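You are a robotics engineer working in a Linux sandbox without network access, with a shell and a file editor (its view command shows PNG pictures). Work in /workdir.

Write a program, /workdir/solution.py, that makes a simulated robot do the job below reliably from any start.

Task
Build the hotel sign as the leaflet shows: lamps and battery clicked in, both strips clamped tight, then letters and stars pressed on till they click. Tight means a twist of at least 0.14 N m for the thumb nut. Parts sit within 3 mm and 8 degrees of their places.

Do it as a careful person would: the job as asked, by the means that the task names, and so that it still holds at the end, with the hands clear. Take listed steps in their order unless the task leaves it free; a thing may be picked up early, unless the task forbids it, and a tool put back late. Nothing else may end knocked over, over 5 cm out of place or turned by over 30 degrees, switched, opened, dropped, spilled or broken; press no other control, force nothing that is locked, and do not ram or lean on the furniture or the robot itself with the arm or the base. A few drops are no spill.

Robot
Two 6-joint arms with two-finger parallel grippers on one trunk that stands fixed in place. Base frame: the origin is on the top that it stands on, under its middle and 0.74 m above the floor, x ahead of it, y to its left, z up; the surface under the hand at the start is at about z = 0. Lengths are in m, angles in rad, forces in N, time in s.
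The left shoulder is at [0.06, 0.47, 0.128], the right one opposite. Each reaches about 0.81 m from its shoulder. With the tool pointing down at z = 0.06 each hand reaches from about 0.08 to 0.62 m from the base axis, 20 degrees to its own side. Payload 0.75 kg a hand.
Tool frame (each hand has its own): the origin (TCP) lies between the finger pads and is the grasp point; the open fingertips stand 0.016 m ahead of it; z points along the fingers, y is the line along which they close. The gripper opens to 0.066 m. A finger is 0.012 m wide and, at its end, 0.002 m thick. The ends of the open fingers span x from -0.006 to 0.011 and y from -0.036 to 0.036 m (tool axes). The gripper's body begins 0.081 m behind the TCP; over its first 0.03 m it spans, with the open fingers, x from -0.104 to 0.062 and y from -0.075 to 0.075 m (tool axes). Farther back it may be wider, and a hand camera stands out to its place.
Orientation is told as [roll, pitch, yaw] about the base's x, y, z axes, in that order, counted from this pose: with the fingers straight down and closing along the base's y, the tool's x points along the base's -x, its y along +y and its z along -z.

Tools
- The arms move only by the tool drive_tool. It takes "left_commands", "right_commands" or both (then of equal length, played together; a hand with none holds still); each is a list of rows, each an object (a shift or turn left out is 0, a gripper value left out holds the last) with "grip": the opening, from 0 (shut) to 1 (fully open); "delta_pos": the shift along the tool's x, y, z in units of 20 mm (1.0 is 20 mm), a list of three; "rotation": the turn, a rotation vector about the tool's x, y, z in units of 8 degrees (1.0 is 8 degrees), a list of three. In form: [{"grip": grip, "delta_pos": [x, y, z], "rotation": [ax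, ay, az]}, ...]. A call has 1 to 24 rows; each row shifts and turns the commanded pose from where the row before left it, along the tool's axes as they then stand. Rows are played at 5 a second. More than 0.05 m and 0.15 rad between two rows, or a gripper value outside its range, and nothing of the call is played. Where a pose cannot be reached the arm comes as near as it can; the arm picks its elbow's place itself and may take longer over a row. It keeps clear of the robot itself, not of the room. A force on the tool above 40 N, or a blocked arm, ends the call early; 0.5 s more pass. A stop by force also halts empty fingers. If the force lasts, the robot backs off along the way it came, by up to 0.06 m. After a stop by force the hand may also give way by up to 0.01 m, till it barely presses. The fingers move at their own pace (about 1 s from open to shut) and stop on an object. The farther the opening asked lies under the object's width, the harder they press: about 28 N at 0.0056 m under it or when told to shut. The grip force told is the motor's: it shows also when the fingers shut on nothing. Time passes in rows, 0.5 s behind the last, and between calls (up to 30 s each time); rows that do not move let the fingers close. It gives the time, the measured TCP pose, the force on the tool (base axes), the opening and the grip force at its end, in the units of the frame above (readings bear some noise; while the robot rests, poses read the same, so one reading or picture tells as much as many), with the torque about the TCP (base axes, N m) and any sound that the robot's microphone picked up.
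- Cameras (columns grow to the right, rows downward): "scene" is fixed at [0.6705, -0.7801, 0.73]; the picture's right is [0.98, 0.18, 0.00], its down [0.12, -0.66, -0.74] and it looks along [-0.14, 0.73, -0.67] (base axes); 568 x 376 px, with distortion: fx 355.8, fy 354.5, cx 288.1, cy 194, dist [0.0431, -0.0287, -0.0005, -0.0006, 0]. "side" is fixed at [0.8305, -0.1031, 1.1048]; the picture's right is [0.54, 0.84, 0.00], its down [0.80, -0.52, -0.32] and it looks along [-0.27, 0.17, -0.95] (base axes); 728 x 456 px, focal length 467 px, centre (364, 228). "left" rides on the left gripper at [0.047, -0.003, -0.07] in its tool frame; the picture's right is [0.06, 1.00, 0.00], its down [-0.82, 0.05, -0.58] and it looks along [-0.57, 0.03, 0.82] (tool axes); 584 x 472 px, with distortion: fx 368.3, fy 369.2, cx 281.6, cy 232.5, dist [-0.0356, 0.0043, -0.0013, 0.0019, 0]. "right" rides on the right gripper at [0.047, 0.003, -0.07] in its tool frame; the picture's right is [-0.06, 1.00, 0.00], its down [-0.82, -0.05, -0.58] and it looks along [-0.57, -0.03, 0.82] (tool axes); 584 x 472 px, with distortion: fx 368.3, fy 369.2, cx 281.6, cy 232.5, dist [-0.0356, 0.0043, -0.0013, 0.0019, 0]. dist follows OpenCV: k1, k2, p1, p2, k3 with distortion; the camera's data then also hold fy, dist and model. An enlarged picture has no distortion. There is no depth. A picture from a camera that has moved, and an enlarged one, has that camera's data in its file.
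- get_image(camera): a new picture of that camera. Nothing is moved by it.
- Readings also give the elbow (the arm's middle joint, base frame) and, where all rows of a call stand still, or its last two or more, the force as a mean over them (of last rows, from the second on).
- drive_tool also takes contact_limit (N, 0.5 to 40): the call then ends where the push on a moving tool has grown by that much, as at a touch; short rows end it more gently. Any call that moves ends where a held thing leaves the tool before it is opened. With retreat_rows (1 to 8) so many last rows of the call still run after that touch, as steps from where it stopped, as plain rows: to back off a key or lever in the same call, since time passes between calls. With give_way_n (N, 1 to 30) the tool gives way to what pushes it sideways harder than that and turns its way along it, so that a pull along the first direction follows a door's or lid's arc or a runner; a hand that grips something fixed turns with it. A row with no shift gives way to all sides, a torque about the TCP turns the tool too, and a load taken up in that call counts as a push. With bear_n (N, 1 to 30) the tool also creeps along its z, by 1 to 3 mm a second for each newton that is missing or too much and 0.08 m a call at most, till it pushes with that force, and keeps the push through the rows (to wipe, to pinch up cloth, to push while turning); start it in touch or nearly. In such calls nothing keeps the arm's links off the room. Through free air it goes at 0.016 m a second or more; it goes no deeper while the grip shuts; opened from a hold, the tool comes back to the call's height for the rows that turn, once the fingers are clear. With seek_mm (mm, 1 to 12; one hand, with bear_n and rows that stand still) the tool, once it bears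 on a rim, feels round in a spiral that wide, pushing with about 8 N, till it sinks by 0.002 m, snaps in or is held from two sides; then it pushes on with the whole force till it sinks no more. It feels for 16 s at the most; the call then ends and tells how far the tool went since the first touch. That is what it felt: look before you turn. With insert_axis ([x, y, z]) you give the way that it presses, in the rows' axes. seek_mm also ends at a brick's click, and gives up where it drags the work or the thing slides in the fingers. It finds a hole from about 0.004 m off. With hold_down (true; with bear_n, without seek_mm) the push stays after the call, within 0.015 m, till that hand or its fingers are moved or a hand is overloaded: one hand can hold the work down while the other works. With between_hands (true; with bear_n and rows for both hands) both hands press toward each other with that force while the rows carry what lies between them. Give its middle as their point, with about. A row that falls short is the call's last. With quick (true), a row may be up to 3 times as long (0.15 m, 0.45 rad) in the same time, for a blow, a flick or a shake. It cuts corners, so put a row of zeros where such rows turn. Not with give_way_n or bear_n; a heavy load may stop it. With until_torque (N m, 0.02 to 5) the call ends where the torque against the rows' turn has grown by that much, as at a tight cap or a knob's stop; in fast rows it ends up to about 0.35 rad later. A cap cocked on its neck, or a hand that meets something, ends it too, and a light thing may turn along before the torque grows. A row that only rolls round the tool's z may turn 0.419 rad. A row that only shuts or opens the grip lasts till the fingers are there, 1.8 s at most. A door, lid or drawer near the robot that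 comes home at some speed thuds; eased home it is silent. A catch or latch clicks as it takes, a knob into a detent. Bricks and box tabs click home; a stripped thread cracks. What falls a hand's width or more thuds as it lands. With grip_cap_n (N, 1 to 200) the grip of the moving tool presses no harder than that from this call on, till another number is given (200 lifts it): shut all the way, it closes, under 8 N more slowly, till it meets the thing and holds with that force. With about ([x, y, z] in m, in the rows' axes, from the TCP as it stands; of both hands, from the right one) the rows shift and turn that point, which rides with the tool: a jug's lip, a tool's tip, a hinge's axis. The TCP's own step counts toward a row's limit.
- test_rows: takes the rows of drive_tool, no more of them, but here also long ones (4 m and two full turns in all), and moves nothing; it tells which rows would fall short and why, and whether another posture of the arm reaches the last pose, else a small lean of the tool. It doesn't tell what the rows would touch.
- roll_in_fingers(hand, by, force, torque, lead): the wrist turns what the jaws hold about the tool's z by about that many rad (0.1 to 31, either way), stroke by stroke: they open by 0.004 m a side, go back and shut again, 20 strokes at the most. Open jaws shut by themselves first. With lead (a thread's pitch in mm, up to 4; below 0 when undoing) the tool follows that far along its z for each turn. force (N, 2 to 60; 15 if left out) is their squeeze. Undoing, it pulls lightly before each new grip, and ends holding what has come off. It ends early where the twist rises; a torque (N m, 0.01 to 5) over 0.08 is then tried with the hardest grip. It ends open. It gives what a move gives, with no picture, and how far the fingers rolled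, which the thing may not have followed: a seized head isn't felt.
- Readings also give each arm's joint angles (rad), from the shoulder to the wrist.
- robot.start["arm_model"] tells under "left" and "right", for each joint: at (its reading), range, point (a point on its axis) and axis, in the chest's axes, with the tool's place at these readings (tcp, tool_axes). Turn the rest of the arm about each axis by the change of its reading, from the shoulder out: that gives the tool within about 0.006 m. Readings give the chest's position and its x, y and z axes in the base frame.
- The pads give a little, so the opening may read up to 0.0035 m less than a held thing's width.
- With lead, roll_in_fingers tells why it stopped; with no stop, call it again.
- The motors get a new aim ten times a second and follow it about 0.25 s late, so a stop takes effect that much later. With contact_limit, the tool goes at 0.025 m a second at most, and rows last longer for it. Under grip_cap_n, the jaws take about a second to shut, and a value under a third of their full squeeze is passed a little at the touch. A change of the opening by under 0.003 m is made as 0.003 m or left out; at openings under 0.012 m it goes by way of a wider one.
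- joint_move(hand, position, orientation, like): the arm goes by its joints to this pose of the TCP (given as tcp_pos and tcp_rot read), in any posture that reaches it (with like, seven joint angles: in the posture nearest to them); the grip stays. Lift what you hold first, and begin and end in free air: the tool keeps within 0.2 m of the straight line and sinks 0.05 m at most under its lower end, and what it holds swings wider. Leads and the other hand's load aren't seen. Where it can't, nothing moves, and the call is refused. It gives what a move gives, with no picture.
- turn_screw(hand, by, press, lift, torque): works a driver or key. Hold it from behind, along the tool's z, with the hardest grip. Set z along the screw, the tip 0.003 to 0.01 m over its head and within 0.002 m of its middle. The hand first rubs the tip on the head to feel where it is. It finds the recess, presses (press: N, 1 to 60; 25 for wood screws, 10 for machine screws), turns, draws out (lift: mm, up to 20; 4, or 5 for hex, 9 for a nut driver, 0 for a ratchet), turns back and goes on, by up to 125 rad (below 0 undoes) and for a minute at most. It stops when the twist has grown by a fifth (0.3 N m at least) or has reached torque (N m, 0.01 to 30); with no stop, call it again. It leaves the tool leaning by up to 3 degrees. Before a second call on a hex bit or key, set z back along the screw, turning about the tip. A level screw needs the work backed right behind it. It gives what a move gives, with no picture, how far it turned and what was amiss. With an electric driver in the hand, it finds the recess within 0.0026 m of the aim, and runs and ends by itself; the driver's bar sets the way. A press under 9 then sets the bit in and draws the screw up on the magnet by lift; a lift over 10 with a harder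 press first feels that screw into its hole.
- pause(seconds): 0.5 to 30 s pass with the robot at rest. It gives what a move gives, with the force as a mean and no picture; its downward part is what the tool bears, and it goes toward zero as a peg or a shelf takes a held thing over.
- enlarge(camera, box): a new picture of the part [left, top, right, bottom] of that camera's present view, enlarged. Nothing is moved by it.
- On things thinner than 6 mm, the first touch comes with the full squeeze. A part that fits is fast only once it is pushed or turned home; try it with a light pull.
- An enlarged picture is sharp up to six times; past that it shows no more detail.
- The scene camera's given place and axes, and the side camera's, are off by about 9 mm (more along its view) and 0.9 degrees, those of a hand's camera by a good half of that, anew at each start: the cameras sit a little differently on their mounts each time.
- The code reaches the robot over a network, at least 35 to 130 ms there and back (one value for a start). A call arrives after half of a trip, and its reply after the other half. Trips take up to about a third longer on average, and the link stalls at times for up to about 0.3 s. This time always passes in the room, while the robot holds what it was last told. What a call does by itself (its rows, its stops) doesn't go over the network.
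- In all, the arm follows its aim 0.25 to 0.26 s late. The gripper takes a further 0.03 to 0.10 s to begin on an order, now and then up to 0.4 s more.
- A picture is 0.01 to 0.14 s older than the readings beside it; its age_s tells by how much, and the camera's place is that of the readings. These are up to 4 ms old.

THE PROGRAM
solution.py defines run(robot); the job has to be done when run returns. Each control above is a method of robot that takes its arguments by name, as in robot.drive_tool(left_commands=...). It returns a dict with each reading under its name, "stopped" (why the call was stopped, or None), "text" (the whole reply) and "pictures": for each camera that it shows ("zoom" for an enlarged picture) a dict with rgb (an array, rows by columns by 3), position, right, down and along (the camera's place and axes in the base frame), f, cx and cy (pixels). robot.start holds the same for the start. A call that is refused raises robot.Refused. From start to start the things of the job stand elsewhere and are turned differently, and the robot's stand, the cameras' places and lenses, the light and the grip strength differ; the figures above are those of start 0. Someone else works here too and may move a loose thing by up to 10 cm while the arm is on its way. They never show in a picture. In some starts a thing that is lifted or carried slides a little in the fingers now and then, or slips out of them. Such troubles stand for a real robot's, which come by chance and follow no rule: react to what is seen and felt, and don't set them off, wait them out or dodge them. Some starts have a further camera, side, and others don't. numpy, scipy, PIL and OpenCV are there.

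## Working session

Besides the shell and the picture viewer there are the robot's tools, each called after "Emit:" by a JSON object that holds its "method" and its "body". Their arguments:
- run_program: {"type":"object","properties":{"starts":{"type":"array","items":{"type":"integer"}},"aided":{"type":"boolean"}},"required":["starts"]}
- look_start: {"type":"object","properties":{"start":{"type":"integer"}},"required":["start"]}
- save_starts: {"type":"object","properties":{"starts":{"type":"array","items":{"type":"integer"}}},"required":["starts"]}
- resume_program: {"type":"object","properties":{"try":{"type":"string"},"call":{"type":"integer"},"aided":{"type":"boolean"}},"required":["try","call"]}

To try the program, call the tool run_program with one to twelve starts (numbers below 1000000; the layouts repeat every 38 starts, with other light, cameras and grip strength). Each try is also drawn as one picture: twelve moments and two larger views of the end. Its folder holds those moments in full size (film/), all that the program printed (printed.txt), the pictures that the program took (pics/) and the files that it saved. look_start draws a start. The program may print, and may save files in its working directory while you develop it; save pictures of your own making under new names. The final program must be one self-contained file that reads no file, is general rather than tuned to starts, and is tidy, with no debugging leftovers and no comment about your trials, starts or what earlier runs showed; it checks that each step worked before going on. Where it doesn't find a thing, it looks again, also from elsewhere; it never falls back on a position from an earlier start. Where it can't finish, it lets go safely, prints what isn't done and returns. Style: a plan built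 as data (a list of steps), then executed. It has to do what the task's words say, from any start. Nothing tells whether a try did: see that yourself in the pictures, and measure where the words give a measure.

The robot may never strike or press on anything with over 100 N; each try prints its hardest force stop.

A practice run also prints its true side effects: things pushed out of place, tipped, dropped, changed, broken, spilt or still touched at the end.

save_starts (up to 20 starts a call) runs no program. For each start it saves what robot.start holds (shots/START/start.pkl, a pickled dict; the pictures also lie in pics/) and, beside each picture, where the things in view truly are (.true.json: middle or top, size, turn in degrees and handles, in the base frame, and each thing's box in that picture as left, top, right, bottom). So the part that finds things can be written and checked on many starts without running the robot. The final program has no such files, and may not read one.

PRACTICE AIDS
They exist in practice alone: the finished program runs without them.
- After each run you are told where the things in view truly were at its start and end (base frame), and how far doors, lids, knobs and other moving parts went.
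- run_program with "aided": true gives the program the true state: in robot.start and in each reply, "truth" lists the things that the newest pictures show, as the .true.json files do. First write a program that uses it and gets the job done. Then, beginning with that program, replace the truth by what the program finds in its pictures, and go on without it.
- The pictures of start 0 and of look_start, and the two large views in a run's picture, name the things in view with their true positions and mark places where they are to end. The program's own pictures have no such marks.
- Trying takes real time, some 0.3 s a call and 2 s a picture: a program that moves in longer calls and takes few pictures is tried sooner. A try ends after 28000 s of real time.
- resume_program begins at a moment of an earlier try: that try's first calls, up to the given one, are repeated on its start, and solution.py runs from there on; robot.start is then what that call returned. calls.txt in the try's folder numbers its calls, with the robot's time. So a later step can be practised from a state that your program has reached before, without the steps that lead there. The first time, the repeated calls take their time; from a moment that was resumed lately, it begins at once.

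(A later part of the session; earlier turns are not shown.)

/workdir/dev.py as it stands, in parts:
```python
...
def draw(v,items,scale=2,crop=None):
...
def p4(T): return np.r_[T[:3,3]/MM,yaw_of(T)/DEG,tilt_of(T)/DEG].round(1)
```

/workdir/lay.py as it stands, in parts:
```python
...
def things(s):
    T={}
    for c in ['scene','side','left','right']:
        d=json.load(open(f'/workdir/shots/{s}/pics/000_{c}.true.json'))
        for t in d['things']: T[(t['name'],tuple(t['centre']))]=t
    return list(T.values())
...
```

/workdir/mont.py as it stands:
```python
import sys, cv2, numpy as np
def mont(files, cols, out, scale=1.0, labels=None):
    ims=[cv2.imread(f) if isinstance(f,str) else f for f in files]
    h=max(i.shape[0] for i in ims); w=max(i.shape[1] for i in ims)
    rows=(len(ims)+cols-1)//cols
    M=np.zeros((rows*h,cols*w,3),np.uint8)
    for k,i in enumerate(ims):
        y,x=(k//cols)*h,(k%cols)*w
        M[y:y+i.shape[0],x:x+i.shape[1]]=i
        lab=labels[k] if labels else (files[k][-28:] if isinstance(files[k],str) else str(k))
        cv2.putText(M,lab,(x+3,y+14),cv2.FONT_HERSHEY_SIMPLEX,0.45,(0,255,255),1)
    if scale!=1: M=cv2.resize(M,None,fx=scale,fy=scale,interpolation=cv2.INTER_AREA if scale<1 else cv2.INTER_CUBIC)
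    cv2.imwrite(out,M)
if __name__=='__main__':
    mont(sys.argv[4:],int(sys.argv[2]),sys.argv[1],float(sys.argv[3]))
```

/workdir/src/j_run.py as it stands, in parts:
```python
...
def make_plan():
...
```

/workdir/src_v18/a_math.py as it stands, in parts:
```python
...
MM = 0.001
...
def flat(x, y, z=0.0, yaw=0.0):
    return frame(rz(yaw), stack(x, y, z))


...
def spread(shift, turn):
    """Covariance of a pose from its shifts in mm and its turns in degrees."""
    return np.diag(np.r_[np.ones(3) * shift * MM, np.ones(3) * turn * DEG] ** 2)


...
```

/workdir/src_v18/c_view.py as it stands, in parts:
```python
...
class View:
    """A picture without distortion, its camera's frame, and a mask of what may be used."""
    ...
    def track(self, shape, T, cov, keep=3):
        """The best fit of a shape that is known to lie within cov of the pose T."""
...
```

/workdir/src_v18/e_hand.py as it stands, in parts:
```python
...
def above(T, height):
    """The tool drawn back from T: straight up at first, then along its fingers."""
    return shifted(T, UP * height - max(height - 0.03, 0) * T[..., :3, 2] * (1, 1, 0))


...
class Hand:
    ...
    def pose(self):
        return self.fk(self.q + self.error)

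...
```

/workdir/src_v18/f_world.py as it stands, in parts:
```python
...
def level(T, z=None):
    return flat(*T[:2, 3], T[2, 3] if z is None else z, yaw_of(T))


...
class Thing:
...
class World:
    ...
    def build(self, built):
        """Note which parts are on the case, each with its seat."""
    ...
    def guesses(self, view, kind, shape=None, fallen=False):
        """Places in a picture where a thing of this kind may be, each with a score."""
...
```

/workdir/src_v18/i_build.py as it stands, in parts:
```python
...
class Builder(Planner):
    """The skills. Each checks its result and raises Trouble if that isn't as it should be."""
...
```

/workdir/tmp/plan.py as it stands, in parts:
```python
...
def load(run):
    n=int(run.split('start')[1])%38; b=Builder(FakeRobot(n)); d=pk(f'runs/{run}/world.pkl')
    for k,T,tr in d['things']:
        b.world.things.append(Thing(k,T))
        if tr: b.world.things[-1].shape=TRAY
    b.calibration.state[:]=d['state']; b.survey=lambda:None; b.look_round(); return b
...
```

```bash
cd /workdir; cat src/e_hand.py; cat dev.py | head -60; cat exp/dbg.py
```

```text
# ---------------------------------------------------------------- arms

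OPEN, CLEAR = 66 * MM, 0.075
JOINTS = [0, 1, 3, 4, 5, 6]
LOW = np.array([-3.0, -1.0, 0.16, -3.0, 0.25, -3.0])
HIGH = np.array([3.0, 1.39, 2.5, 3.0, 2.17, 3.0])
STRETCHED = 0.52  # With the elbow straighter than this, small steps up or down come out as leaps.
STIFFNESS, FRICTION = np.array([80.0, 230, 400, 25, 100, 8]), 8.0
CREEP = np.array([[0, 0, -4.7, 0, 0.5, 0], [0, 0, 6.1, 2.2, 3.5, 2.8], [0, 0, -1.3, -1.0, -0.9, -1.2]]) * 0.001
SLACK = np.array([[-2, -45, -10, -2, -4, -3], [2, -6, 2, 2, 4, 3]]) * 0.001


def tool_at(tip, yaw, lean=0.0):
    """The tool's frame with the fingertips at tip; a lean above 0 swings the camera overhead."""
    R = rz(yaw) @ DOWN @ ry(lean)
    return frame(R, np.asarray(tip, float) - R @ TIP)


def above(T, height):
    """The tool drawn back from T: straight up at first, then along its fingers."""
    return shifted(T, UP * height - max(height - 0.03, 0) * T[..., :3, 2] * (1, 1, 0))


def hovering(T, point):
    """The tool drawn back from T to the height for travelling, with this point still in its camera's view."""
    T = above(T, CLEAR)
    ahead, way = max(apply(inv(T), point)[0] - 0.01, 0), T[:3, 0] * (1, 1, 0)
    return shifted(T, ahead * way / (way @ way))


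def gripper_points():
    """Points on the shut gripper, the finger that each rides on, and the margin that it stands for."""
    rows = []
    for z in (15.5, 11, 6, 0, -7, -15, -25, -38, -52, -66):
        back = 15.5 - z
        for x in np.linspace(-1.1 - 0.34 * back, 9.2 + 0.2 * back, 3):
            rows += [(x, k * (2.2 + 0.39 * back), z, k, (back > 12) + 2 * (back > 35)) for k in (-1, 1)]
    rows += [(x, 0, 15.5, k, 0) for x in (-1.1, 9.2) for k in (-1, 1)]
    rows += [(x, y, -81, 0, 4) for x in np.linspace(-104, 62, 8) for y in np.linspace(-75, 75, 7)]
    rows += [(x, y, -58, 0, 3) for x in (40, 52, 64) for y in (-22, -8, 8, 22)]
    rows = np.array(rows)
    return rows[:, :3] * MM, rows[:, 3:4], rows[:, 4].astype(int)


GRIPPER = gripper_points()


class Hand:
    """An arm. q is what its joints read, aim what they were told, and error what has to be
    added to q to give the tool's true pose; lag is how far they stay behind going down and up."""

    def __init__(self, robot, name):
        self.robot, self.name = robot, name
        model, picture = robot.start["arm_model"][name], robot.start["pictures"][name]
        point, chest = np.array(model["point"]), UP * robot.start["chest position"][2]
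        self.shoulder = point[1] + chest
        self.links = norm(point[3] - point[1]), norm(point[5] - point[3]), norm(model["tcp"] - point[5])
        q = self.ik(frame(np.array(model["tool_axes"]).T, model["tcp"] + chest))
        self.zero = q - np.array(model["at"])[JOINTS] * self.signs(q, model)
        self.sign = self.signs(q, model)
        self.heard = ""
        self.read(robot.start)
        self.aim, self.way, self.synced = self.q.copy(), np.zeros(6), False
        self.lag = SLACK.copy()
        self.error, self.side = np.zeros(6), np.sign(self.shoulder[1])
        self.load, self.hold, self.held, self.support, self.parked = None, None, 0.0, 0.0, False
        self.mount = self.find_mount(picture)

    def signs(self, q, model):
        axes = self.jacobian(q)[3:].T @ self.fk(q)[:3, :3].T
        return np.sign((axes * np.array(model["axis"])[JOINTS]).sum(1))

    def find_mount(self, picture):
        """The camera's true place on the gripper, from where the fingers show in its picture."""
        told = inv(self.tcp) @ View.told(picture)
        view = View(picture, told)
        view.rgb = 16 * np.sqrt(np.maximum(view.rgb, 0))
        fit = view.track(finger_shape(self.width / MM), np.eye(4), carry(spread(6, 0.35), inv(told)))
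        return inv(fit.pose) @ told

    def read(self, reply):
        name = self.name
        self.reply = reply
        turn = Rotation.from_euler("xyz", reply[name + "_tcp_rot"]).as_matrix()
        self.tcp = frame(turn @ DOWN, reply[name + "_tcp_pos"])
        self.q = self.zero + self.sign * np.array(reply[name + "_joint angles"])[JOINTS]
        self.width = reply[name + "_width"]
        self.force = np.array(reply.get(name + "_mean force", reply[name + "_force"]))
        self.torque = reply[name + "_moment"][2]
        self.heard += reply.get("heard", "")

    # kinematics

    def ik(self, T, bent=0.0):
        a, b, c = self.links
        x, y, z = np.moveaxis(T[..., :3, 3] - c * T[..., :3, 2] - self.shoulder, -1, 0)
        waist, out = np.arctan2(y, x), np.hypot(x, y)
        elbow = np.arccos(np.clip((out ** 2 + z ** 2 - a * a - b * b) / (2 * a * b), -1, math.cos(bent)))
        shoulder = np.arctan2(out, z) - np.arctan2(b * np.sin(elbow), a + b * np.cos(elbow))
        M = ry(-shoulder - elbow) @ rz(-waist) @ T[..., :3, :3]
        return stack(waist, shoulder, elbow, np.arctan2(M[..., 1, 2], M[..., 0, 2]),
                     np.arccos(np.clip(M[..., 2, 2], -1, 1)), np.arctan2(M[..., 2, 1], -M[..., 2, 0]))

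    def fk(self, q):
        a, b, c = self.links
        q = np.moveaxis(q, -1, 0)
        upper = rz(q[0]) @ ry(q[1])
        fore = upper @ ry(q[2])
        R = fore @ rz(q[3]) @ ry(q[4]) @ rz(q[5])
        return frame(R, self.shoulder + a * upper[..., 2] + b * fore[..., 2] + c * R[..., 2])

    def spheres(self, q):
        """Middles and radii of spheres that enclose the arm's links."""
        upper = rz(q[..., 0]) @ ry(q[..., 1])
        elbow = self.shoulder + self.links[0] * upper[..., 2]
        knee = self.shoulder + 0.3 * (upper @ ry(-math.atan2(0.06, 0.3)))[..., 2]
        wrist = elbow + self.links[1] * (upper @ ry(q[..., 2]))[..., 2]
        tool = self.fk(q)
        chain = ((self.shoulder, knee, np.linspace(0.4, 1, 11), 0.034), (knee, elbow, (0.5, 1), 0.05),
                 (elbow, wrist, (0.08, 0.16), 0.045), (elbow, wrist, np.linspace(0.25, 1, 10), 0.036),
                 (wrist, tool[..., :3, 3], (0.15, 0.3, 0.45), 0.04))
        middles = [a + t * (b - a) for a, b, steps, _ in chain for t in steps]
        return np.stack(middles, -2), np.array([r for _, _, steps, r in chain for _ in steps])

    def jacobian(self, q):
        T = self.fk(q)
        return np.array([offset(T, moved) / 1e-5 for moved in self.fk(q + 1e-5 * np.eye(6))]).T

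    def joints_for(self, T):
        return np.clip(self.ik(T, LOW[2] + self.error[2]) - self.error, LOW, HIGH)

    def strain(self, T):
        """How badly a pose suits the arm: 0 at ease, about 1 nearly stretched, infinite out of reach."""
        exact = self.ik(T)
        q = exact - self.error
        room = np.minimum(np.minimum(q - LOW, HIGH - q).min(-1), exact[..., 2] - 0.15)
        cost = 3 * np.maximum(0.9 - exact[..., 2], 0) ** 2 + 6 * np.maximum(STRETCHED - exact[..., 2], 0)
        return np.where(room > 0, cost + 8 * np.maximum(0.12 - room, 0), np.inf)

    @property
    def pose(self):
        return self.fk(self.q + self.error)

    @property
    def tip(self):
        return apply(self.pose, TIP)

    # moving

    def jump(self, q):
        """Go by the joints; this also sets anew what they were told. Left to itself, the arm may take
        a roundabout way when the wrist has far to roll, so then it is led."""
        if abs(q[5] - self.aim[5]) > 2.8 and self.play([q])["stopped"]:
            return self.reply
        T, way = self.fk(q), np.where(q == self.aim, self.way, np.sign(q - self.aim))
        reading = np.zeros(7)
        reading[JOINTS] = (q - self.zero) * self.sign
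        turn = Rotation.from_matrix(T[:3, :3] @ DOWN).as_euler("xyz")
        try:
            self.read(self.robot.joint_move(hand=self.name, position=T[:3, 3].tolist(),
                                            orientation=turn.tolist(), like=reading.tolist()))
        except self.robot.Refused:
            return self.play([q])
        self.aim, self.way, self.synced = q.copy(), way, not self.reply["stopped"]
        return self.reply

    def play(self, aims, grip=None, **options):
        """Send the joints through these aims, in as many rows as that takes."""
        rows, last = [], self.aim
        for aim in aims:
            most = 0.4 if np.array_equal(aim[:5], last[:5]) else 0.13
            for count in range(1, 200):
                poses = self.fk(np.linspace(last, aim, count + 1))
                steps = np.array(list(map(offset, poses, poses[1:])))
                if (np.linalg.norm(steps.reshape(-1, 2, 3), axis=2) < (0.04, most)).all() \
                        and np.abs(aim - last).max() < 0.4 * count:
                    break
            for step in steps:
                step = (step / np.repeat([0.02, 8 * DEG], 3)).round(6).tolist()
                rows.append({"delta_pos": step[:3], "rotation": step[3:]})
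                if grip is not None:
                    rows[-1]["grip"] = float(np.clip(grip / OPEN, 0, 1))
            self.way = np.where(np.abs(aim - last) > 0.0005, np.sign(aim - last), self.way)
            last = aim
        self.aim = np.array(last)
        for i in range(0, len(rows), 24):
            self.read(self.robot.drive_tool(**{self.name + "_commands": rows[i:i + 24]}, **options))
            if self.reply["stopped"]:
                self.aim, self.synced = self.q + self.lag.mean(0), False
                break
        return self.reply

    def glide(self, *poses, step=0.03, grip=None):
        """Move the tool along straight lines through these poses, making up for the joints' friction."""
        before, path = self.q, [self.q]
        for start, end in zip((self.pose,) + poses, poses):
            d = offset(start, end)
            count = math.ceil(max(norm(d[:3]) / step, norm(d[3:]) / 0.1) - 1e-6)
            path += [self.joints_for(start @ nudge(d * (i + 1) / count)) for i in range(count)]
        aims, lag = [], self.aim - self.q
        for a, b in zip(path, path[1:]):
            lag = np.where(np.abs(b - a) * len(path) < 0.001, lag, np.where(b > a, self.lag[1], self.lag[0]))
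            aims.append(b + lag)
        self.play(aims, grip)
        moved = self.q[1] - before[1]
        if self.synced and abs(moved) > 0.003 and moved * (path[-1] - path[-2])[1] > 0:
            way = int(moved > 0)
            self.lag[way, 1] += 0.5 * np.clip(self.aim[1] - self.q[1] - self.lag[way, 1], -0.008, 0.008)

    def levers(self, point):
        """How each joint shifts a point that rides with the tool, and turns the tool (base axes)."""
        J, T = self.jacobian(self.q + self.error), self.pose
        turn = T[:3, :3] @ J[3:]
        return np.vstack([T[:3, :3] @ J[:3] - skew(point - T[:3, 3]) @ turn, turn])

    def inch(self, point, shift, turn=0.0):
        """Shift a point that rides with the tool and turn the tool about the upright, by the wrist and,
        for height, the elbow: waist and shoulder stick too much for small steps, so they are left at rest."""
        ways = [0, 1, 2, 5] if abs(shift[2]) > 2 * MM else [0, 1, 5]
        step, lag = np.zeros(6), self.aim - self.q
        step[-len(ways):] = np.linalg.solve(self.levers(point)[ways, -len(ways):], np.r_[shift, 0, 0, turn][ways])
        creep = CREEP[0] + CREEP[1] * np.sign(step) + CREEP[2] * self.way + 0.37 * lag
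        lag = np.where(np.abs(step) > 0.001, creep, lag)
        aim = self.q + step + np.r_[self.lag.mean(0)[:2], lag[2:]]
        return self.play([aim, aim])

    def sink(self, point, depth):
        """Lower a point that rides with the tool by the shoulder alone; so it keeps to one arc, whatever it meets."""
        step, aims = -depth / self.levers(point)[2, 1], np.tile(self.aim, (3, 1))
        aims[:, 1] = self.q[1] + self.lag[int(step > 0), 1] + (0, step, step)
        return self.play(aims)

    def rub(self, wrist):
        """Send the wrist's first two joints through these angles while the shoulder bears down lightly."""
        aims = np.tile(self.aim, (len(wrist), 1))
        aims[:, 1], aims[:, 3:5] = self.q[1] + self.lag[1, 1] + 0.009, wrist
        return self.play(aims)

    def bear(self, point, force, turn):
        """Tell the joints what it takes to meet this force at a point that rides with the tool, and to turn
        the tool about that point. A part of the force goes into the big joints' friction and spares the wrist."""
        J, share = self.levers(point), np.repeat([1, max(1 - FRICTION / norm(force), 0)], 3)
        aim = self.q + self.lag.mean(0) + np.linalg.solve(J, np.r_[0, 0, 0, turn]) - J[:3].T @ force * share / STIFFNESS
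        count = math.ceil(norm(offset(self.fk(self.aim), self.fk(aim))[:3]) / 0.01)
        return self.play(list(np.linspace(self.aim, aim, count + 1)[1:]) + [aim] * 3)

    def roll(self, angle, point, **options):
        """Turn the last joint to this angle; the wrist keeps this point of the tool in its place."""
        aims = np.tile(self.aim, (2 + int(abs(angle - self.aim[5]) / 0.125), 1))
        aims[:, 5] = np.linspace(self.aim[5], angle, len(aims))
        swing = apply(self.fk(aims), [point])[:, 0] - apply(self.fk(self.aim), point)
        aims[:, 3:5] -= np.linalg.solve(self.levers(apply(self.pose, point))[:2, 3:5], swing.T[:2]).T
        return self.play(list(aims[1:]) + [aims[-1]] * 2, **options)

    def grip(self, opening):
        self.play([self.aim], opening)

    def spread(self):
        if self.width < OPEN - 4 * MM:
            self.grip(OPEN)

    def look(self):
        reply = self.robot.get_image(camera=self.name)
        self.heard += reply.get("heard", "")
        view = View(reply["pictures"][self.name], self.pose @ self.mount)
        front, back, heel, ridge = np.array(FINGER) + (0, self.width / MM / 2, 0)
        outline = np.array([ridge + (ridge - front) * 0.6, front, back, heel + (heel - back) * 0.5])
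        for k in (-1, 1):
            uv, side = view.pixels(outline * (MM, k * MM, MM), self.pose), view.c[0] + k * 2000
            cv2.fillPoly(view.free, [np.round(np.vstack([uv, (side, 2000), (side, uv[0, 1])])).astype(np.int32)], 0)
        view.free = cv2.erode(view.free, np.ones((5, 5)))
        return view


class Calibration:
    """Learns the errors of both arms' joints from their views of the case, which lies level."""

    def __init__(self, hands):
        self.state, self.doubt, self.known = np.zeros(15), np.zeros((15, 15)), False
        self.part = {hand: slice(6 * i, 6 * i + 6) for i, hand in enumerate(hands)}
        self.last = {hand: hand.q for hand in hands}
        for hand, own in self.part.items():
            hand.error = self.state[own]
            J = hand.jacobian(hand.ik(tool_at((0.42, 0.55 * hand.shoulder[1], 0.05), 0)))[:3]
            self.doubt[own, own] = np.linalg.inv(np.eye(6) / (3 * DEG) ** 2 + J.T @ J / (6 * MM) ** 2)

    def learn(self, hand, view, fit, moved):
        """Take in one fit of the case, set the view's camera right and return the case's pose."""
        seen, own = inv(view.camera) @ fit.pose, self.part[hand]
        self.doubt[own, own] += np.eye(6) * (0.0008 + 0.004 * norm(hand.q - self.last[hand])) ** 2
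        self.doubt[12:, 12:] += np.diag(moved * np.array([MM, MM, DEG / 3])) ** 2
        self.last[hand], noise = hand.q, 6 * fit.cov + spread(0.3, 0.15)

        def miss(x):
            return offset(hand.fk(hand.q + x[own]) @ hand.mount @ seen, flat(x[12], x[13], 0, x[14]))

        for fresh in (not self.known, True):
            start, doubt = self.state.copy(), self.doubt.copy()
            if fresh:
                start[12:], doubt[12:], doubt[:, 12:] = np.r_[fit.pose[:2, 3], yaw_of(fit.pose)], 0, 0
                doubt[12:, 12:] = np.diag([0.1, 0.1, 1.0]) ** 2
            x = start
            for _ in range(3):
                r = miss(x)
                H = np.array([(miss(x + 1e-5 * e) - r) / 1e-5 for e in np.eye(15)]).T
                r = r + H @ (start - x)
                S = np.linalg.inv(H @ doubt @ H.T + noise)
                x = start - doubt @ H.T @ S @ r
            if r @ S @ r < 25:
                self.state[:], self.doubt, self.known = x, doubt - doubt @ H.T @ S @ H @ doubt, True
                break
        view.camera = hand.pose @ hand.mount
        return view.camera @ seen

    def unsure(self, hand, T):
        """Covariance of the pose T of a thing at rest as this hand's camera will find it."""
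        J, own = hand.jacobian(hand.q + hand.error), self.part[hand]
        return carry(J @ self.doubt[own, own] @ J.T, inv(hand.pose) @ T)
import pickle, glob, sys, time, json
_ns=globals()
for _f in sorted(glob.glob('/workdir/src/[a-m]_*.py')): exec(compile(open(_f).read(),_f,'exec'),_ns)
from mont import mont
def draw(v,items,scale=2,crop=None):
    im=cv2.resize(np.clip(v.rgb,0,255).astype(np.uint8)[:,:,::-1],None,fx=scale,fy=scale,interpolation=cv2.INTER_CUBIC)
    m=cv2.resize(v.free,None,fx=scale,fy=scale,interpolation=cv2.INTER_NEAREST)
    cs,_=cv2.findContours(m,cv2.RETR_LIST,cv2.CHAIN_APPROX_SIMPLE); cv2.drawContours(im,cs,-1,(255,120,0),1)
    for shape,T in items:
        _,uv,n,col,w,J=v.edges(shape,T)
        if not len(uv): continue
        gap,clear=v.match(uv,n,col,2)
        for p,g,c in zip(uv,gap,clear):
            x,y=((p+0.5)*scale-0.5).round().astype(int)
            cv2.rectangle(im,(x,y),(x+(scale>1),y+(scale>1)),(0,255,0) if abs(g)<1 and c>0.4 else (255,0,255),-1)
    if crop is not None:
        x,y,r=[int(k*scale) for k in crop]; im=cv2.copyMakeBorder(im,r,r,r,r,0); x=np.clip(x,0,im.shape[1]-2*r); y=np.clip(y,0,im.shape[0]-2*r); im=im[y:y+2*r,x:x+2*r].copy()
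    return im
def rectify(v,T,z,xr,yr,res,grid=10):
    xs=np.arange(xr[0],xr[1],res); ys=np.arange(yr[1],yr[0],-res); X,Y=np.meshgrid(xs,ys)
    uv=v.pixels(np.stack([X,Y,0*X+z],-1)*MM,T).astype(np.float32)
    im=np.clip(cv2.remap(v.rgb,uv,None,cv2.INTER_CUBIC),0,255).astype(np.uint8)[:,:,::-1].copy()
    if grid:
      for x in np.arange(np.ceil(xr[0]/grid)*grid,xr[1],grid):
        for y in np.arange(np.ceil(yr[0]/grid)*grid,yr[1],grid):
            cv2.drawMarker(im,(int(round((x-xr[0])/res)),int(round((yr[1]-y)/res))),(0,200,0) if abs(x)>1e-6 and abs(y)>1e-6 else (255,0,255),cv2.MARKER_CROSS,5,1)
    return im
def pk(f): return pickle.load(open(f,'rb'))
np.set_printoptions(precision=2,suppress=True,linewidth=160)
def six(d): return np.r_[d[:3]/MM,d[3:]/DEG]
def loadv(f):
    d=pk(f); v=View.__new__(View); v.rgb=(cv2.imdecode(d['png'],1)[:,:,::-1]+0.5 if 'png' in d else d['rgb']).astype(np.float32); v.f,v.c,v.free,v.camera=d['f'],d['c'],cv2.imdecode(d['free'],0) if 'png' in d else d['free'],d['camera']; v.built=d.get('built'); v.size=np.array(v.rgb.shape[1::-1]); v.plans={}; v.seeming=[]; return v,d['poses']
class FakeRobot:
    def __init__(s,n): s.start=pk(f'/workdir/shots/{n}/start.pkl')
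def restore(run,k):
    import __main__
    for n in ('Thing','Shape','Hand'): setattr(__main__,n,globals()[n])
    class U(pickle.Unpickler):
        def find_class(s,m,n): return globals()[n] if n in('Thing','Shape','Hand') else super().find_class(m,n)
    st=U(open(f'/workdir/runs/{run}/step{k:02d}.pkl','rb')).load(); b=Builder.__new__(Builder); b.robot=None; b.world=World(); b.scene=np.zeros(3); b.failed=[]; b.trying=[]; b.deeper=Counter(); b.expected=st['expected']
    for k,T,tr,m in st['things']:
        t=Thing(k,T); t.misses=m; b.world.things.append(t)
        if tr: t.shape=TRAY
    b.world.build(st['built']); hs=[]
    for d in st['hands']:
        h=Hand.__new__(Hand); h.__dict__.update(d); h.reply=dict(stopped=None); hs.append(h)
    b.hands=b.left,b.right=tuple(hs); c=b.calibration=Calibration(b.hands); c.state[:]=st['cal'][0]; c.doubt=st['cal'][1]; c.known=True
    b.ease={h:Ease(h,b.world.of('leaflet')) for h in b.hands}; return b
def p4(T): return np.r_[T[:3,3]/MM,yaw_of(T)/DEG,tilt_of(T)/DEG].round(1)


import time, pickle, resource
_LOG=open('log.txt','w',buffering=1)
np.set_printoptions(precision=1,suppress=True,linewidth=220)
def log(*a): print(*a,file=_LOG)
def six(d): return np.r_[d[:3]/MM,d[3:]/DEG]
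def p4(T): return np.r_[T[:3,3]/MM,yaw_of(T)/DEG,tilt_of(T)/DEG]
def ints(a): return np.round(a).astype(int)
def lean_of(T): return round(math.acos(np.clip(-T[2,2],-1,1))/DEG*(1 if T[2,0]>=0 else -1))
_CALLS=[0]; _DEPTH=[0]
def _note(s,tag,r,q0):
    n=s.name
    extra=[(k,v) for k,v in r.items() if not k.startswith(('left','right','chest','time','text','stopped','pictures','truth','stops so'))]
    log('    ',n[0],tag,'#%d'%_CALLS[0],'t',r['time'],'tip',s.tip*1000,'dq',ints((s.q-q0)*1000),'lag',ints((s.aim-s.q)*1000),'F',s.force,'Mz',r[n+'_moment'][2],'w %.1f'%(s.width*1000),r[n+'_gripper_force'],r['stopped'] or '',extra or '')
def _wrap(name):
    f=getattr(Hand,name)
    def g(s,*a,**k):
        q0=s.q; _DEPTH[0]+=1
        try: r=f(s,*a,**k)
        finally: _DEPTH[0]-=1
        if not _DEPTH[0]: _note(s,name,s.reply,q0)
        return r
    setattr(Hand,name,g)
for _n in ('jump','play','glide','inch','bear','roll','grip','sink','rub'): _wrap(_n)
_N=[0]; _LAST=[]
def shot(v,items,tag,keep=False):
    im=np.clip(v.rgb,0,255).astype(np.uint8)[:,:,::-1].copy()
    free=v.free; v.free=getattr(v,'free0',free)
    _N[0]+=1
    pickle.dump(dict(png=cv2.imencode('.png',im)[1],f=v.f,c=v.c,free=cv2.imencode('.png',v.free)[1],camera=v.camera,poses=[T for _,T in items],built=_B[0].world.built if _B else []),open(f'v{_N[0]:03d}_{tag}.pkl','wb'))
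    for shape,T in items:
        _,uv,n,col,w,J=v.edges(shape,T)
        if not len(uv): continue
        gap,clear=v.match(uv,n,col,2)
        for p,g,c in zip(uv,gap,clear):
            x,y=p.round().astype(int)
            cv2.rectangle(im,(x,y),(x,y),(0,255,0) if abs(g)<1 and c>0.4 else (255,0,255),-1)
    v.free=free
    cv2.imwrite(f'v{_N[0]:03d}_{tag}.jpg',im,[1,90]); return 'v%03d'%_N[0]
def dump(sc,name='world.pkl'):
    pickle.dump(dict(things=[(t.kind,t.pose,t.shape is TRAY) for t in sc.world.things],state=sc.calibration.state),open(name,'wb'))
def after(cls,name):
    def deco(h):
        f=getattr(cls,name)
        def g(s,*a,**k):
            try: r=f(s,*a,**k)
            except Trouble as e:
                if not hasattr(e,'seen'):
                    e.seen=1; log('!!! TROUBLE in',name,e,shot(_LAST[0],[(t.shape,t.pose) for t in _B[0].world.things],'trouble') if _LAST else '')
                raise
            h(s,r,*a,**k); return r
        setattr(cls,name,g)
    return deco
_B=[]; _FIT=[]
@after(Hand,'look')
def _(s,v): _LAST[:]=[v]; v.free0=v.free.copy()
@after(View,'track')
def _(s,f,*a,**k): _FIT[:]=[f]
@after(World,'settle')
def _(s,f,*a,**k): _FIT[:]=[f]
@after(World,'find')
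def _(s,out,views,wanted,*a,**k):
    if any(n>0 for n in wanted.values()): log('  find',{k:n for k,n in wanted.items() if n>0},' | '.join('%s %s'%(o.kind,ints(p4(o.pose))) for o in out))
@after(Scout,'find_all')
def _(s,r,views,*a,**k): log('  shots',*[shot(v,[(t.shape,t.pose) for t in s.world.things],'survey') for v in views])
_CS=['']
@after(Scout,'see_case')
def _(s,T,h,v,*a,**k):
    _CS[0]='case %.2f %s'%(_FIT[0].support,None if T is None else p4(T))
    if T is None or not h.load and k.get('anew',True): log('  ',_CS[0],'err',h.error/DEG,shot(v,[(s.case.shape,s.case.pose if T is None else T)],'case'))
@after(Scout,'confirm')
def _(s,r,thing): log('  confirm',thing.kind,r,'%.2f'%_FIT[0].support,p4(thing.pose),shot(_LAST[0],[(thing.shape,thing.pose)],'confirm'))
@after(Scout,'survey')
def _(s,r): dump(s)
@after(Planner,'route')
def _(s,r,thing,seat): log('  route',thing.kind,ints(p4(thing.pose)),r[0] and (r[0].name,'lean',lean_of(r[1]),'open',round(r[2]*1000),'tip',ints(apply(inv(thing.pose)@r[1],TIP)*1000).tolist(),'elbow %.2f'%r[0].ik(r[1])[2]))
@after(Planner,'onward')
def _(s,r,hand,thing,holds,*a):
    if len(holds)==1: log('  onward %.1f'%r[0],r[2] is not None and (ints(p4(r[2])).tolist(),'SEAT' if r[3] is not None else 'REST','lean',lean_of(r[2]@holds[0]),'elbow %.2f'%hand.ik(r[2]@holds[0])[2]),'tip',apply(holds[0],TIP)*1000,'firm',firmness(thing.kind,holds))
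@after(Planner,'case_drag')
def _(s,r,*a): log('  DRAG',ints(p4(s.case.pose)),r and ('->',ints(p4(r[3][-1])).tolist(),r[0].name,ints(apply(r[1],TIP)*1000).tolist(),'lean',lean_of(r[1]),len(r[3])))
@after(Builder,'see_thing')
def _(s,r,hand,thing): log('  thing %.2f'%_FIT[0].support,p4(thing.pose),'change',six(r),shot(_LAST[0],[(thing.shape,thing.pose)],'thing'))
@after(Builder,'see_load')
def _(s,v,hand,doubt=None):
    if doubt is not None: log('  load %.2f'%hand.support,'K',hand.hold[:3,3]*1000,shot(v,[(hand.load.shape,hand.load.pose)],'load'))
@after(Builder,'sight')
def _(s,T,hand,seat,anew=False):
    P=hand.pose@hand.hold
    log('  sight %.2f rel'%hand.support,six(offset(T,P)),'K',hand.hold[:3,3]*1000,_CS[0],shot(_LAST[0],[(hand.load.shape,P),(s.case.shape,T@inv(seat))],'sight'))
@after(Builder,'see_nut')
def _(s,r,hand,*a): log('  nut height %.1f'%(r[1]*1000),'miss',(r[0]-apply(hand.pose,SPINDLE))*1000,_CS[0],shot(_LAST[0],[(s.case.shape,s.case.pose)],'nut'))
@after(Builder,'keep')
def _(s,r,thing,seat): log('  KEPT',thing.kind,p4(seat),shot(_LAST[0],[(s.case.shape,s.case.pose)],'kept'))
@after(Builder,'see_laid')
def _(s,T,hand,thing,*a): log('  laid rel',six(offset(T,thing.pose)),_CS[0],shot(_LAST[0],[(thing.shape,thing.pose)],'laid'))
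for _n in ('thumb','pick','put','fetch','enter','click','lay','tighten','bring','drag','recover'): after(Builder,_n)(lambda *a,**k:None)
class _Counted:
    def __init__(s,r): s.r=r; s.start=r.start; s.Refused=r.Refused
    def __getattr__(s,n):
        f=getattr(s.r,n)
        def g(*a,**k):
            try: out=f(*a,**k)
            except s.Refused as e: log('!!! REFUSED',n,e); raise
            _CALLS[0]+=1; return out
        return g
def _save(b,k):
    r=b.robot; rel=b.world.reliefs; b.world.reliefs={}; b.robot=None
    for h in b.hands: h.robot=None
    st=dict(things=[(t.kind,t.pose,t.shape is TRAY,t.misses) for t in b.world.things],built=b.world.built,expected=b.expected,cal=(b.calibration.state,b.calibration.doubt,[b.calibration.last[h] for h in b.hands]),
        hands=[{k:v for k,v in h.__dict__.items() if k not in('reply','error')} for h in b.hands],step=k,calls=_CALLS[0])
    pickle.dump(st,open(f'step{k:02d}.pkl','wb')); b.robot=r; b.world.reliefs=rel
    for h in b.hands: h.robot=r
def _restore(robot,f):
    st=pickle.load(open(f,'rb')); b=Builder.__new__(Builder); b.robot=robot; b.world=World(); b.scene=np.zeros(3); b.failed=[]; b.trying=[]; b.deeper=Counter(); b.expected=st['expected']
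    for k,T,tr,m in st['things']:
        t=Thing(k,T); t.misses=m; b.world.things.append(t)
        if tr: t.shape=TRAY
    b.world.build(st['built']); hs=[]
    for d in st['hands']:
        h=Hand.__new__(Hand); h.__dict__.update(d); h.robot=robot; h.reply=dict(stopped=None); hs.append(h)
    b.hands=b.left,b.right=tuple(hs); c=b.calibration=Calibration(b.hands); c.state[:]=st['cal'][0]; c.doubt=st['cal'][1]; c.known=True; c.last=dict(zip(hs,st['cal'][2]))
    b.ease={h:Ease(h,b.world.of('leaflet')) for h in b.hands}
    _CALLS[0]=st['calls']; return b,st['step']
RESUME=None; STOP=99; TRIES=8
def run(robot):
    robot=_Counted(robot); plan=make_plan()
    b,k0=_restore(robot,RESUME) if RESUME else (Builder(robot),0)
    _B[:]=[b]
    for k,step in list(enumerate(plan))[k0:STOP]:
        if k: _save(b,k)
        log('STEP',k,step.title,'call',_CALLS[0],'t',max(h.reply.get('time',0) for h in b.hands),'cpu %.0f MB %.0f'%(time.process_time(),resource.getrusage(resource.RUSAGE_SELF).ru_maxrss/1024))
        if not perform(b,step,TRIES): print('FAILED at',k,step.title); log('FAILED'); return
    log('DONE'); print('DONE')
```

```bash
cd /workdir; export PYTHONPATH=$PYTHONPATH:.:tmp; cat > tmp/t90.py <<'E'
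from dev import *
from PIL import Image
def pic(n):
    f=glob.glob('runs/040_start90/pics/%03d_*.png'%n)[0]
    d=json.load(open(f[:-4]+'.json')); d['rgb']=np.array(Image.open(f).convert('RGB')); 
    v=View(d); 
    dark=(cv2.GaussianBlur(v.rgb.max(2),(0,0),2)<62).astype(np.uint8); n_,lab,st,_=cv2.connectedComponentsWithStats(dark)
    for k in range(1,n_):
        if st[k,4]>8000: v.free[cv2.dilate((lab==k).astype(np.uint8),np.ones((11,11)))>0]=0
    return v
w=World(); w.things.append(Thing('case',flat(0.45,0,0)))
plan=make_plan(); built=[s.arguments for s in plan if s.skill in (Builder.click,Builder.lay)]
k=[i for i,b in enumerate(built) if b[0]=='nut'][0]
built=built[:k+1]; built[-1]=('nut',above(built[-1][1],0.006))
w.build(built); sh=w.things[0].shape
v=pic(520)
gs=[T for _,T in w.guesses(v,'case',sh)[:4]]; gs+=[T@flat(0,0,0,math.pi) for T in gs]
f=max((v.track(sh,level(T,0),spread((8,8,10),(4,4,3))) for T in gs),key=lambda f:f.support*f.share**.3); print(p4(f.pose),f.support,f.share)
ims=[draw(v,[(sh,f.pose)],1)]
for n in (513,525,536,548,560,571,583,595,596,598,600,607,610,617,619):
    v=pic(n)
    g=max((v.track(sh,f.pose@flat(x*MM,y*MM),spread((8,8,6),(3,3,3))) for x in(-8,0,8) for y in (-8,0,8)),key=lambda f:f.evidence)
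    print(n,p4(g.pose),'%.2f %.2f %.0f'%(g.support,g.share,g.edges)); ims.append(draw(v,[(sh,g.pose)],1))
cv2.imwrite('tmp/o.png',np.vstack([np.hstack([ims[i] for i in r]) for r in ((0,1,2),(8,9,10),(11,12,13))]))
E
python3 tmp/t90.py
```

```text
[390.6 -64.3   9.9 -87.8   2. ] 0.334795796209406 0.9998293492061325
513 [389.5 -35.    7.  -87.6   3.4] 0.52 0.22 305
525 [389.2 -34.7   7.1 -87.6   3.4] 0.48 0.22 310
536 [389.4 -34.9   7.2 -87.6   3.5] 0.51 0.22 310
548 [389.3 -34.6   7.  -87.6   3.3] 0.48 0.22 312
560 [389.3 -34.7   7.4 -87.6   3.4] 0.48 0.22 310
571 [389.2 -34.8   6.9 -87.6   3.3] 0.48 0.22 310
583 [389.1 -34.7   7.  -87.6   3.3] 0.48 0.22 312
595 [389.3 -34.6   7.2 -87.6   3.3] 0.60 0.23 314
596 [389.4 -34.6   7.4 -87.6   3.4] 0.55 0.23 316
598 [399.8 -74.3  10.3 -87.6   4.1] 0.27 0.07 95
600 [407.1 -73.2   7.9 -87.6   2.6] 0.19 0.07 88
607 [398.4 -73.    4.6 -87.8   1.3] 0.15 0.07 98
610 [401.3 -73.5  10.9 -88.7   2.6] 0.13 0.06 82
617 [395.6 -76.4   4.2 -85.6   7.5] 0.15 0.08 102
619 [401.8 -74.9  10.6 -87.3   5.1] 0.23 0.06 83
```

View /workdir/tmp/o.png

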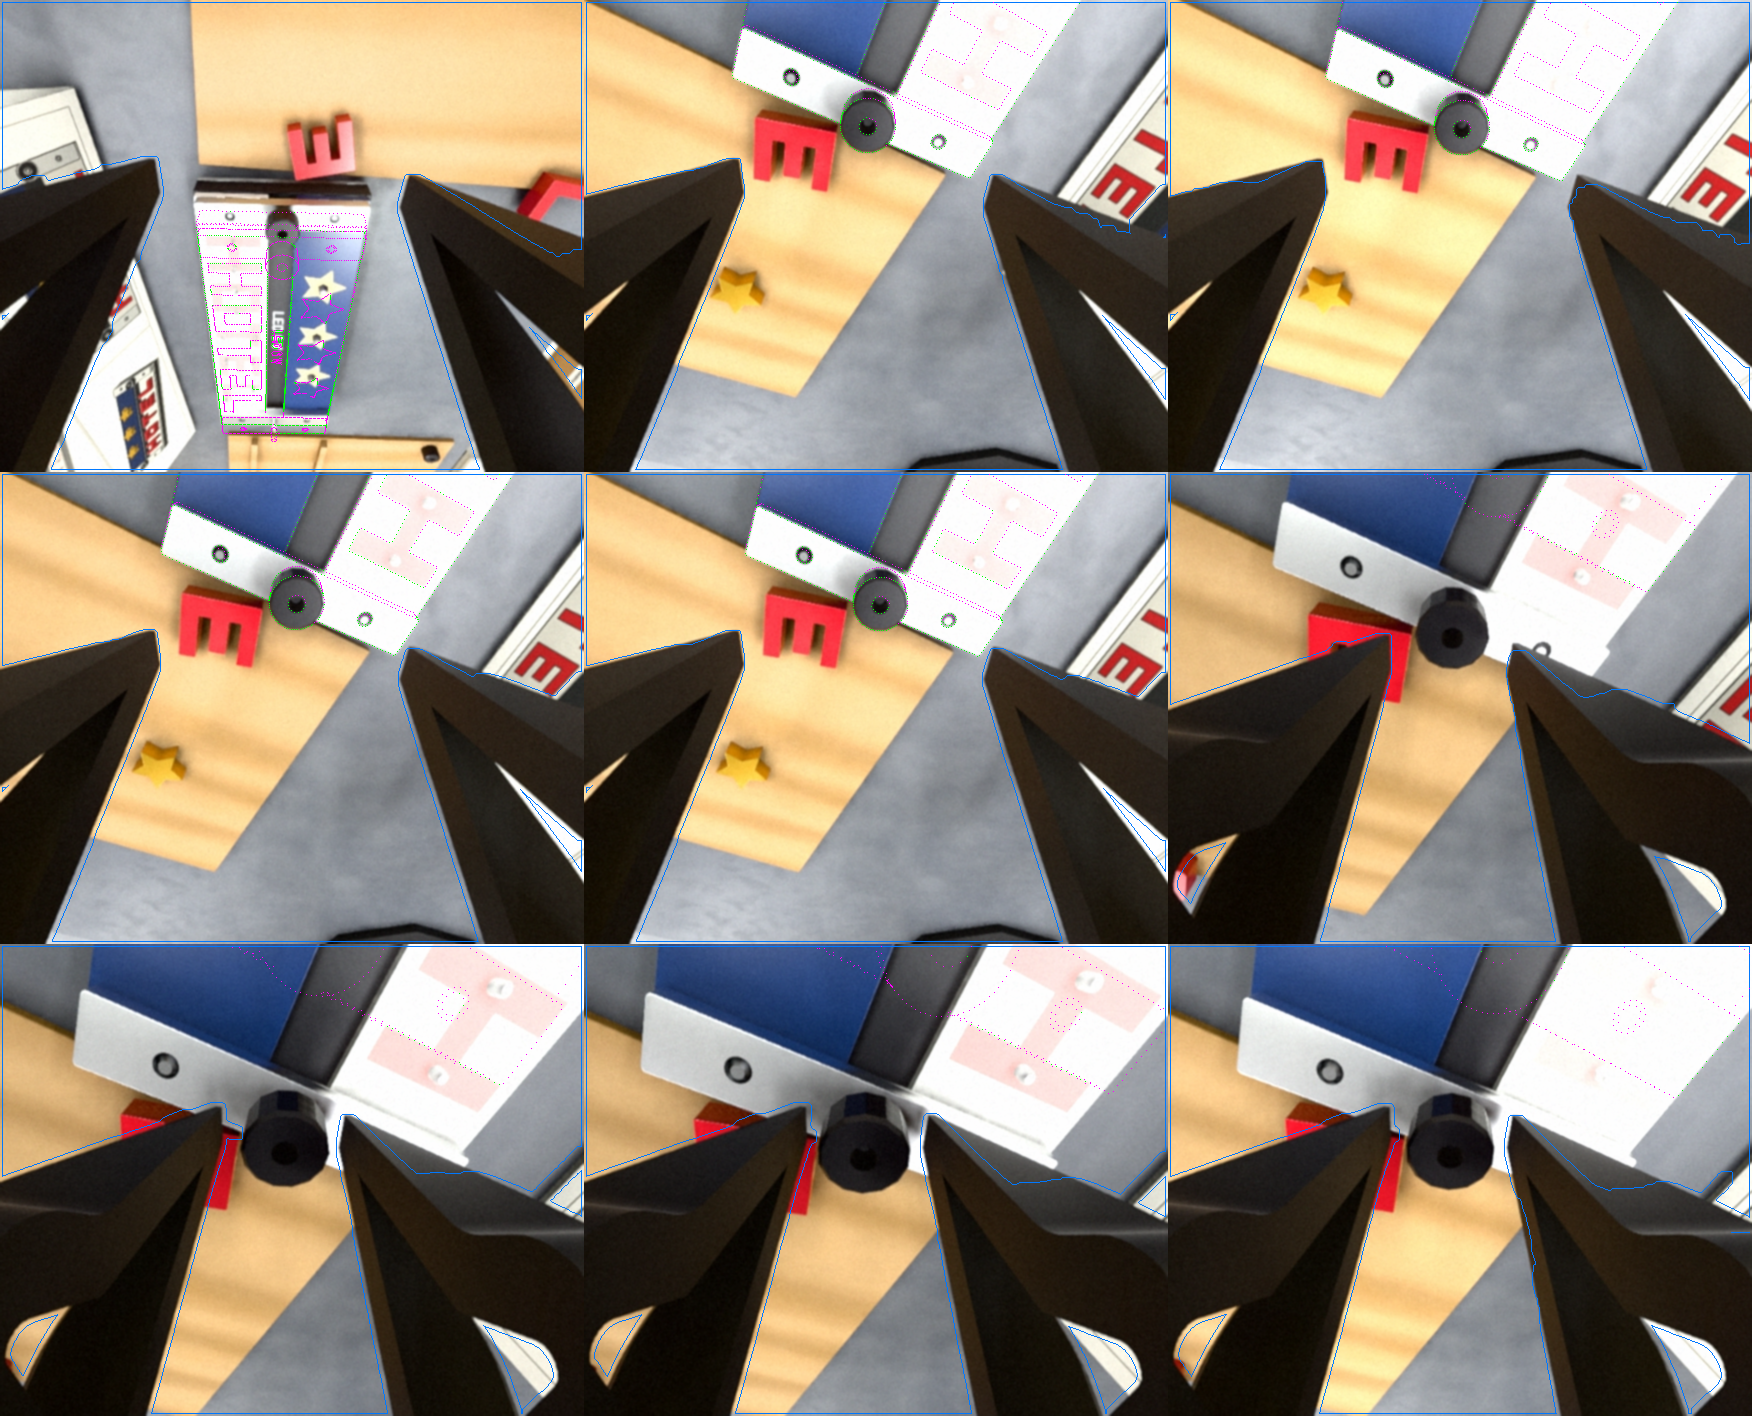

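```bash
cd /workdir; export PYTHONPATH=$PYTHONPATH:.:tmp; du -sh runs; ls runs | tr '\n' ' ' | tail -c 900; echo; cat > tmp/expo.py <<'E'
import glob,cv2,numpy as np,re
rows=[]
for r in sorted(glob.glob('runs/0[34]*_start*')):
    for h in ('left','right'):
        fs=sorted(glob.glob(r+'/pics/*_%s.png'%h))
        if len(fs)<20: continue
        fs=fs[len(fs)//2::max(1,len(fs)//50)]
        b=[];s=[]
        for f in fs:
            im=cv2.imread(f).astype(int); B,G,R=im[...,0],im[...,1],im[...,2]
            m=(R>G+15)&(G>B+20)&(G>100)&(B>60)
            if m.sum()>5000: b.append(np.median(G[m]))
            s.append((im.min(2)>248).mean())
        rows.append((np.median(b) if b else 0,np.mean(s),r,h))
rows.sort()
print(len(rows))
for x in rows[:4]+rows[len(rows)//2-1:len(rows)//2+1]+rows[-14:]: print('%.0f %.3f %s %s'%x)
print()
for x in sorted(rows,key=lambda x:x[1])[-14:]: print('%.0f %.3f %s %s'%x)
E
python3 tmp/expo.py
```

```text
28G	runs
_start24 030_start26 030_start27 030_start31 030_start33 031_start51 031_start52 031_start59 031_start63 031_start66 031_start67 031_start70 031_start72 032_start38 032_start39 032_start40 032_start67 032_start70 032_start73 032_start74 032_start75 033_start39 033_start40 033_start67 033_start70 033_start73 033_start74 034_start41 034_start43 034_start45 034_start57 034_start68 034_start77 034_start84 034_start88 035_start42 035_start44 035_start46 035_start47 035_start48 035_start49 035_start50 035_start53 037_start42 037_start49 037_start53 037_start54 037_start55 037_start56 037_start58 037_start60 038_start61 038_start62 038_start64 038_start65 038_start69 038_start71 038_start76 038_start87 039_start78 039_start79 039_start80 039_start81 039_start82 039_start83 039_start85 039_start91 040_start101 040_start104 040_start105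 040_start86 040_start89 040_start90 040_start95 040_start97 
154
152 0.004 runs/030_start27 right
154 0.000 runs/038_start65 left
156 0.000 runs/032_start73 left
156 0.000 runs/039_start85 right
180 0.009 runs/031_start59 right
180 0.025 runs/038_start69 right
202 0.012 runs/033_start74 left
202 0.021 runs/035_start46 left
202 0.049 runs/038_start62 right
203 0.032 runs/039_start85 left
203 0.059 runs/038_start76 right
204 0.015 runs/033_start70 left
205 0.007 runs/032_start73 right
205 0.037 runs/032_start70 left
206 0.035 runs/040_start104 right
207 0.004 runs/037_start55 right
208 0.075 runs/031_start70 left
210 0.058 runs/033_start74 right
212 0.033 runs/040_start101 left
215 0.081 runs/040_start90 left

200 0.047 runs/030_start24 right
202 0.049 runs/038_start62 right
189 0.050 runs/034_start41 left
199 0.050 runs/032_start74 right
178 0.051 runs/031_start67 left
186 0.052 runs/034_start45 right
193 0.057 runs/035_start50 right
168 0.057 runs/032_start67 left
199 0.058 runs/033_start40 right
210 0.058 runs/033_start74 right
203 0.059 runs/038_start76 right
201 0.070 runs/032_start40 right
208 0.075 runs/031_start70 left
215 0.081 runs/040_start90 left
```

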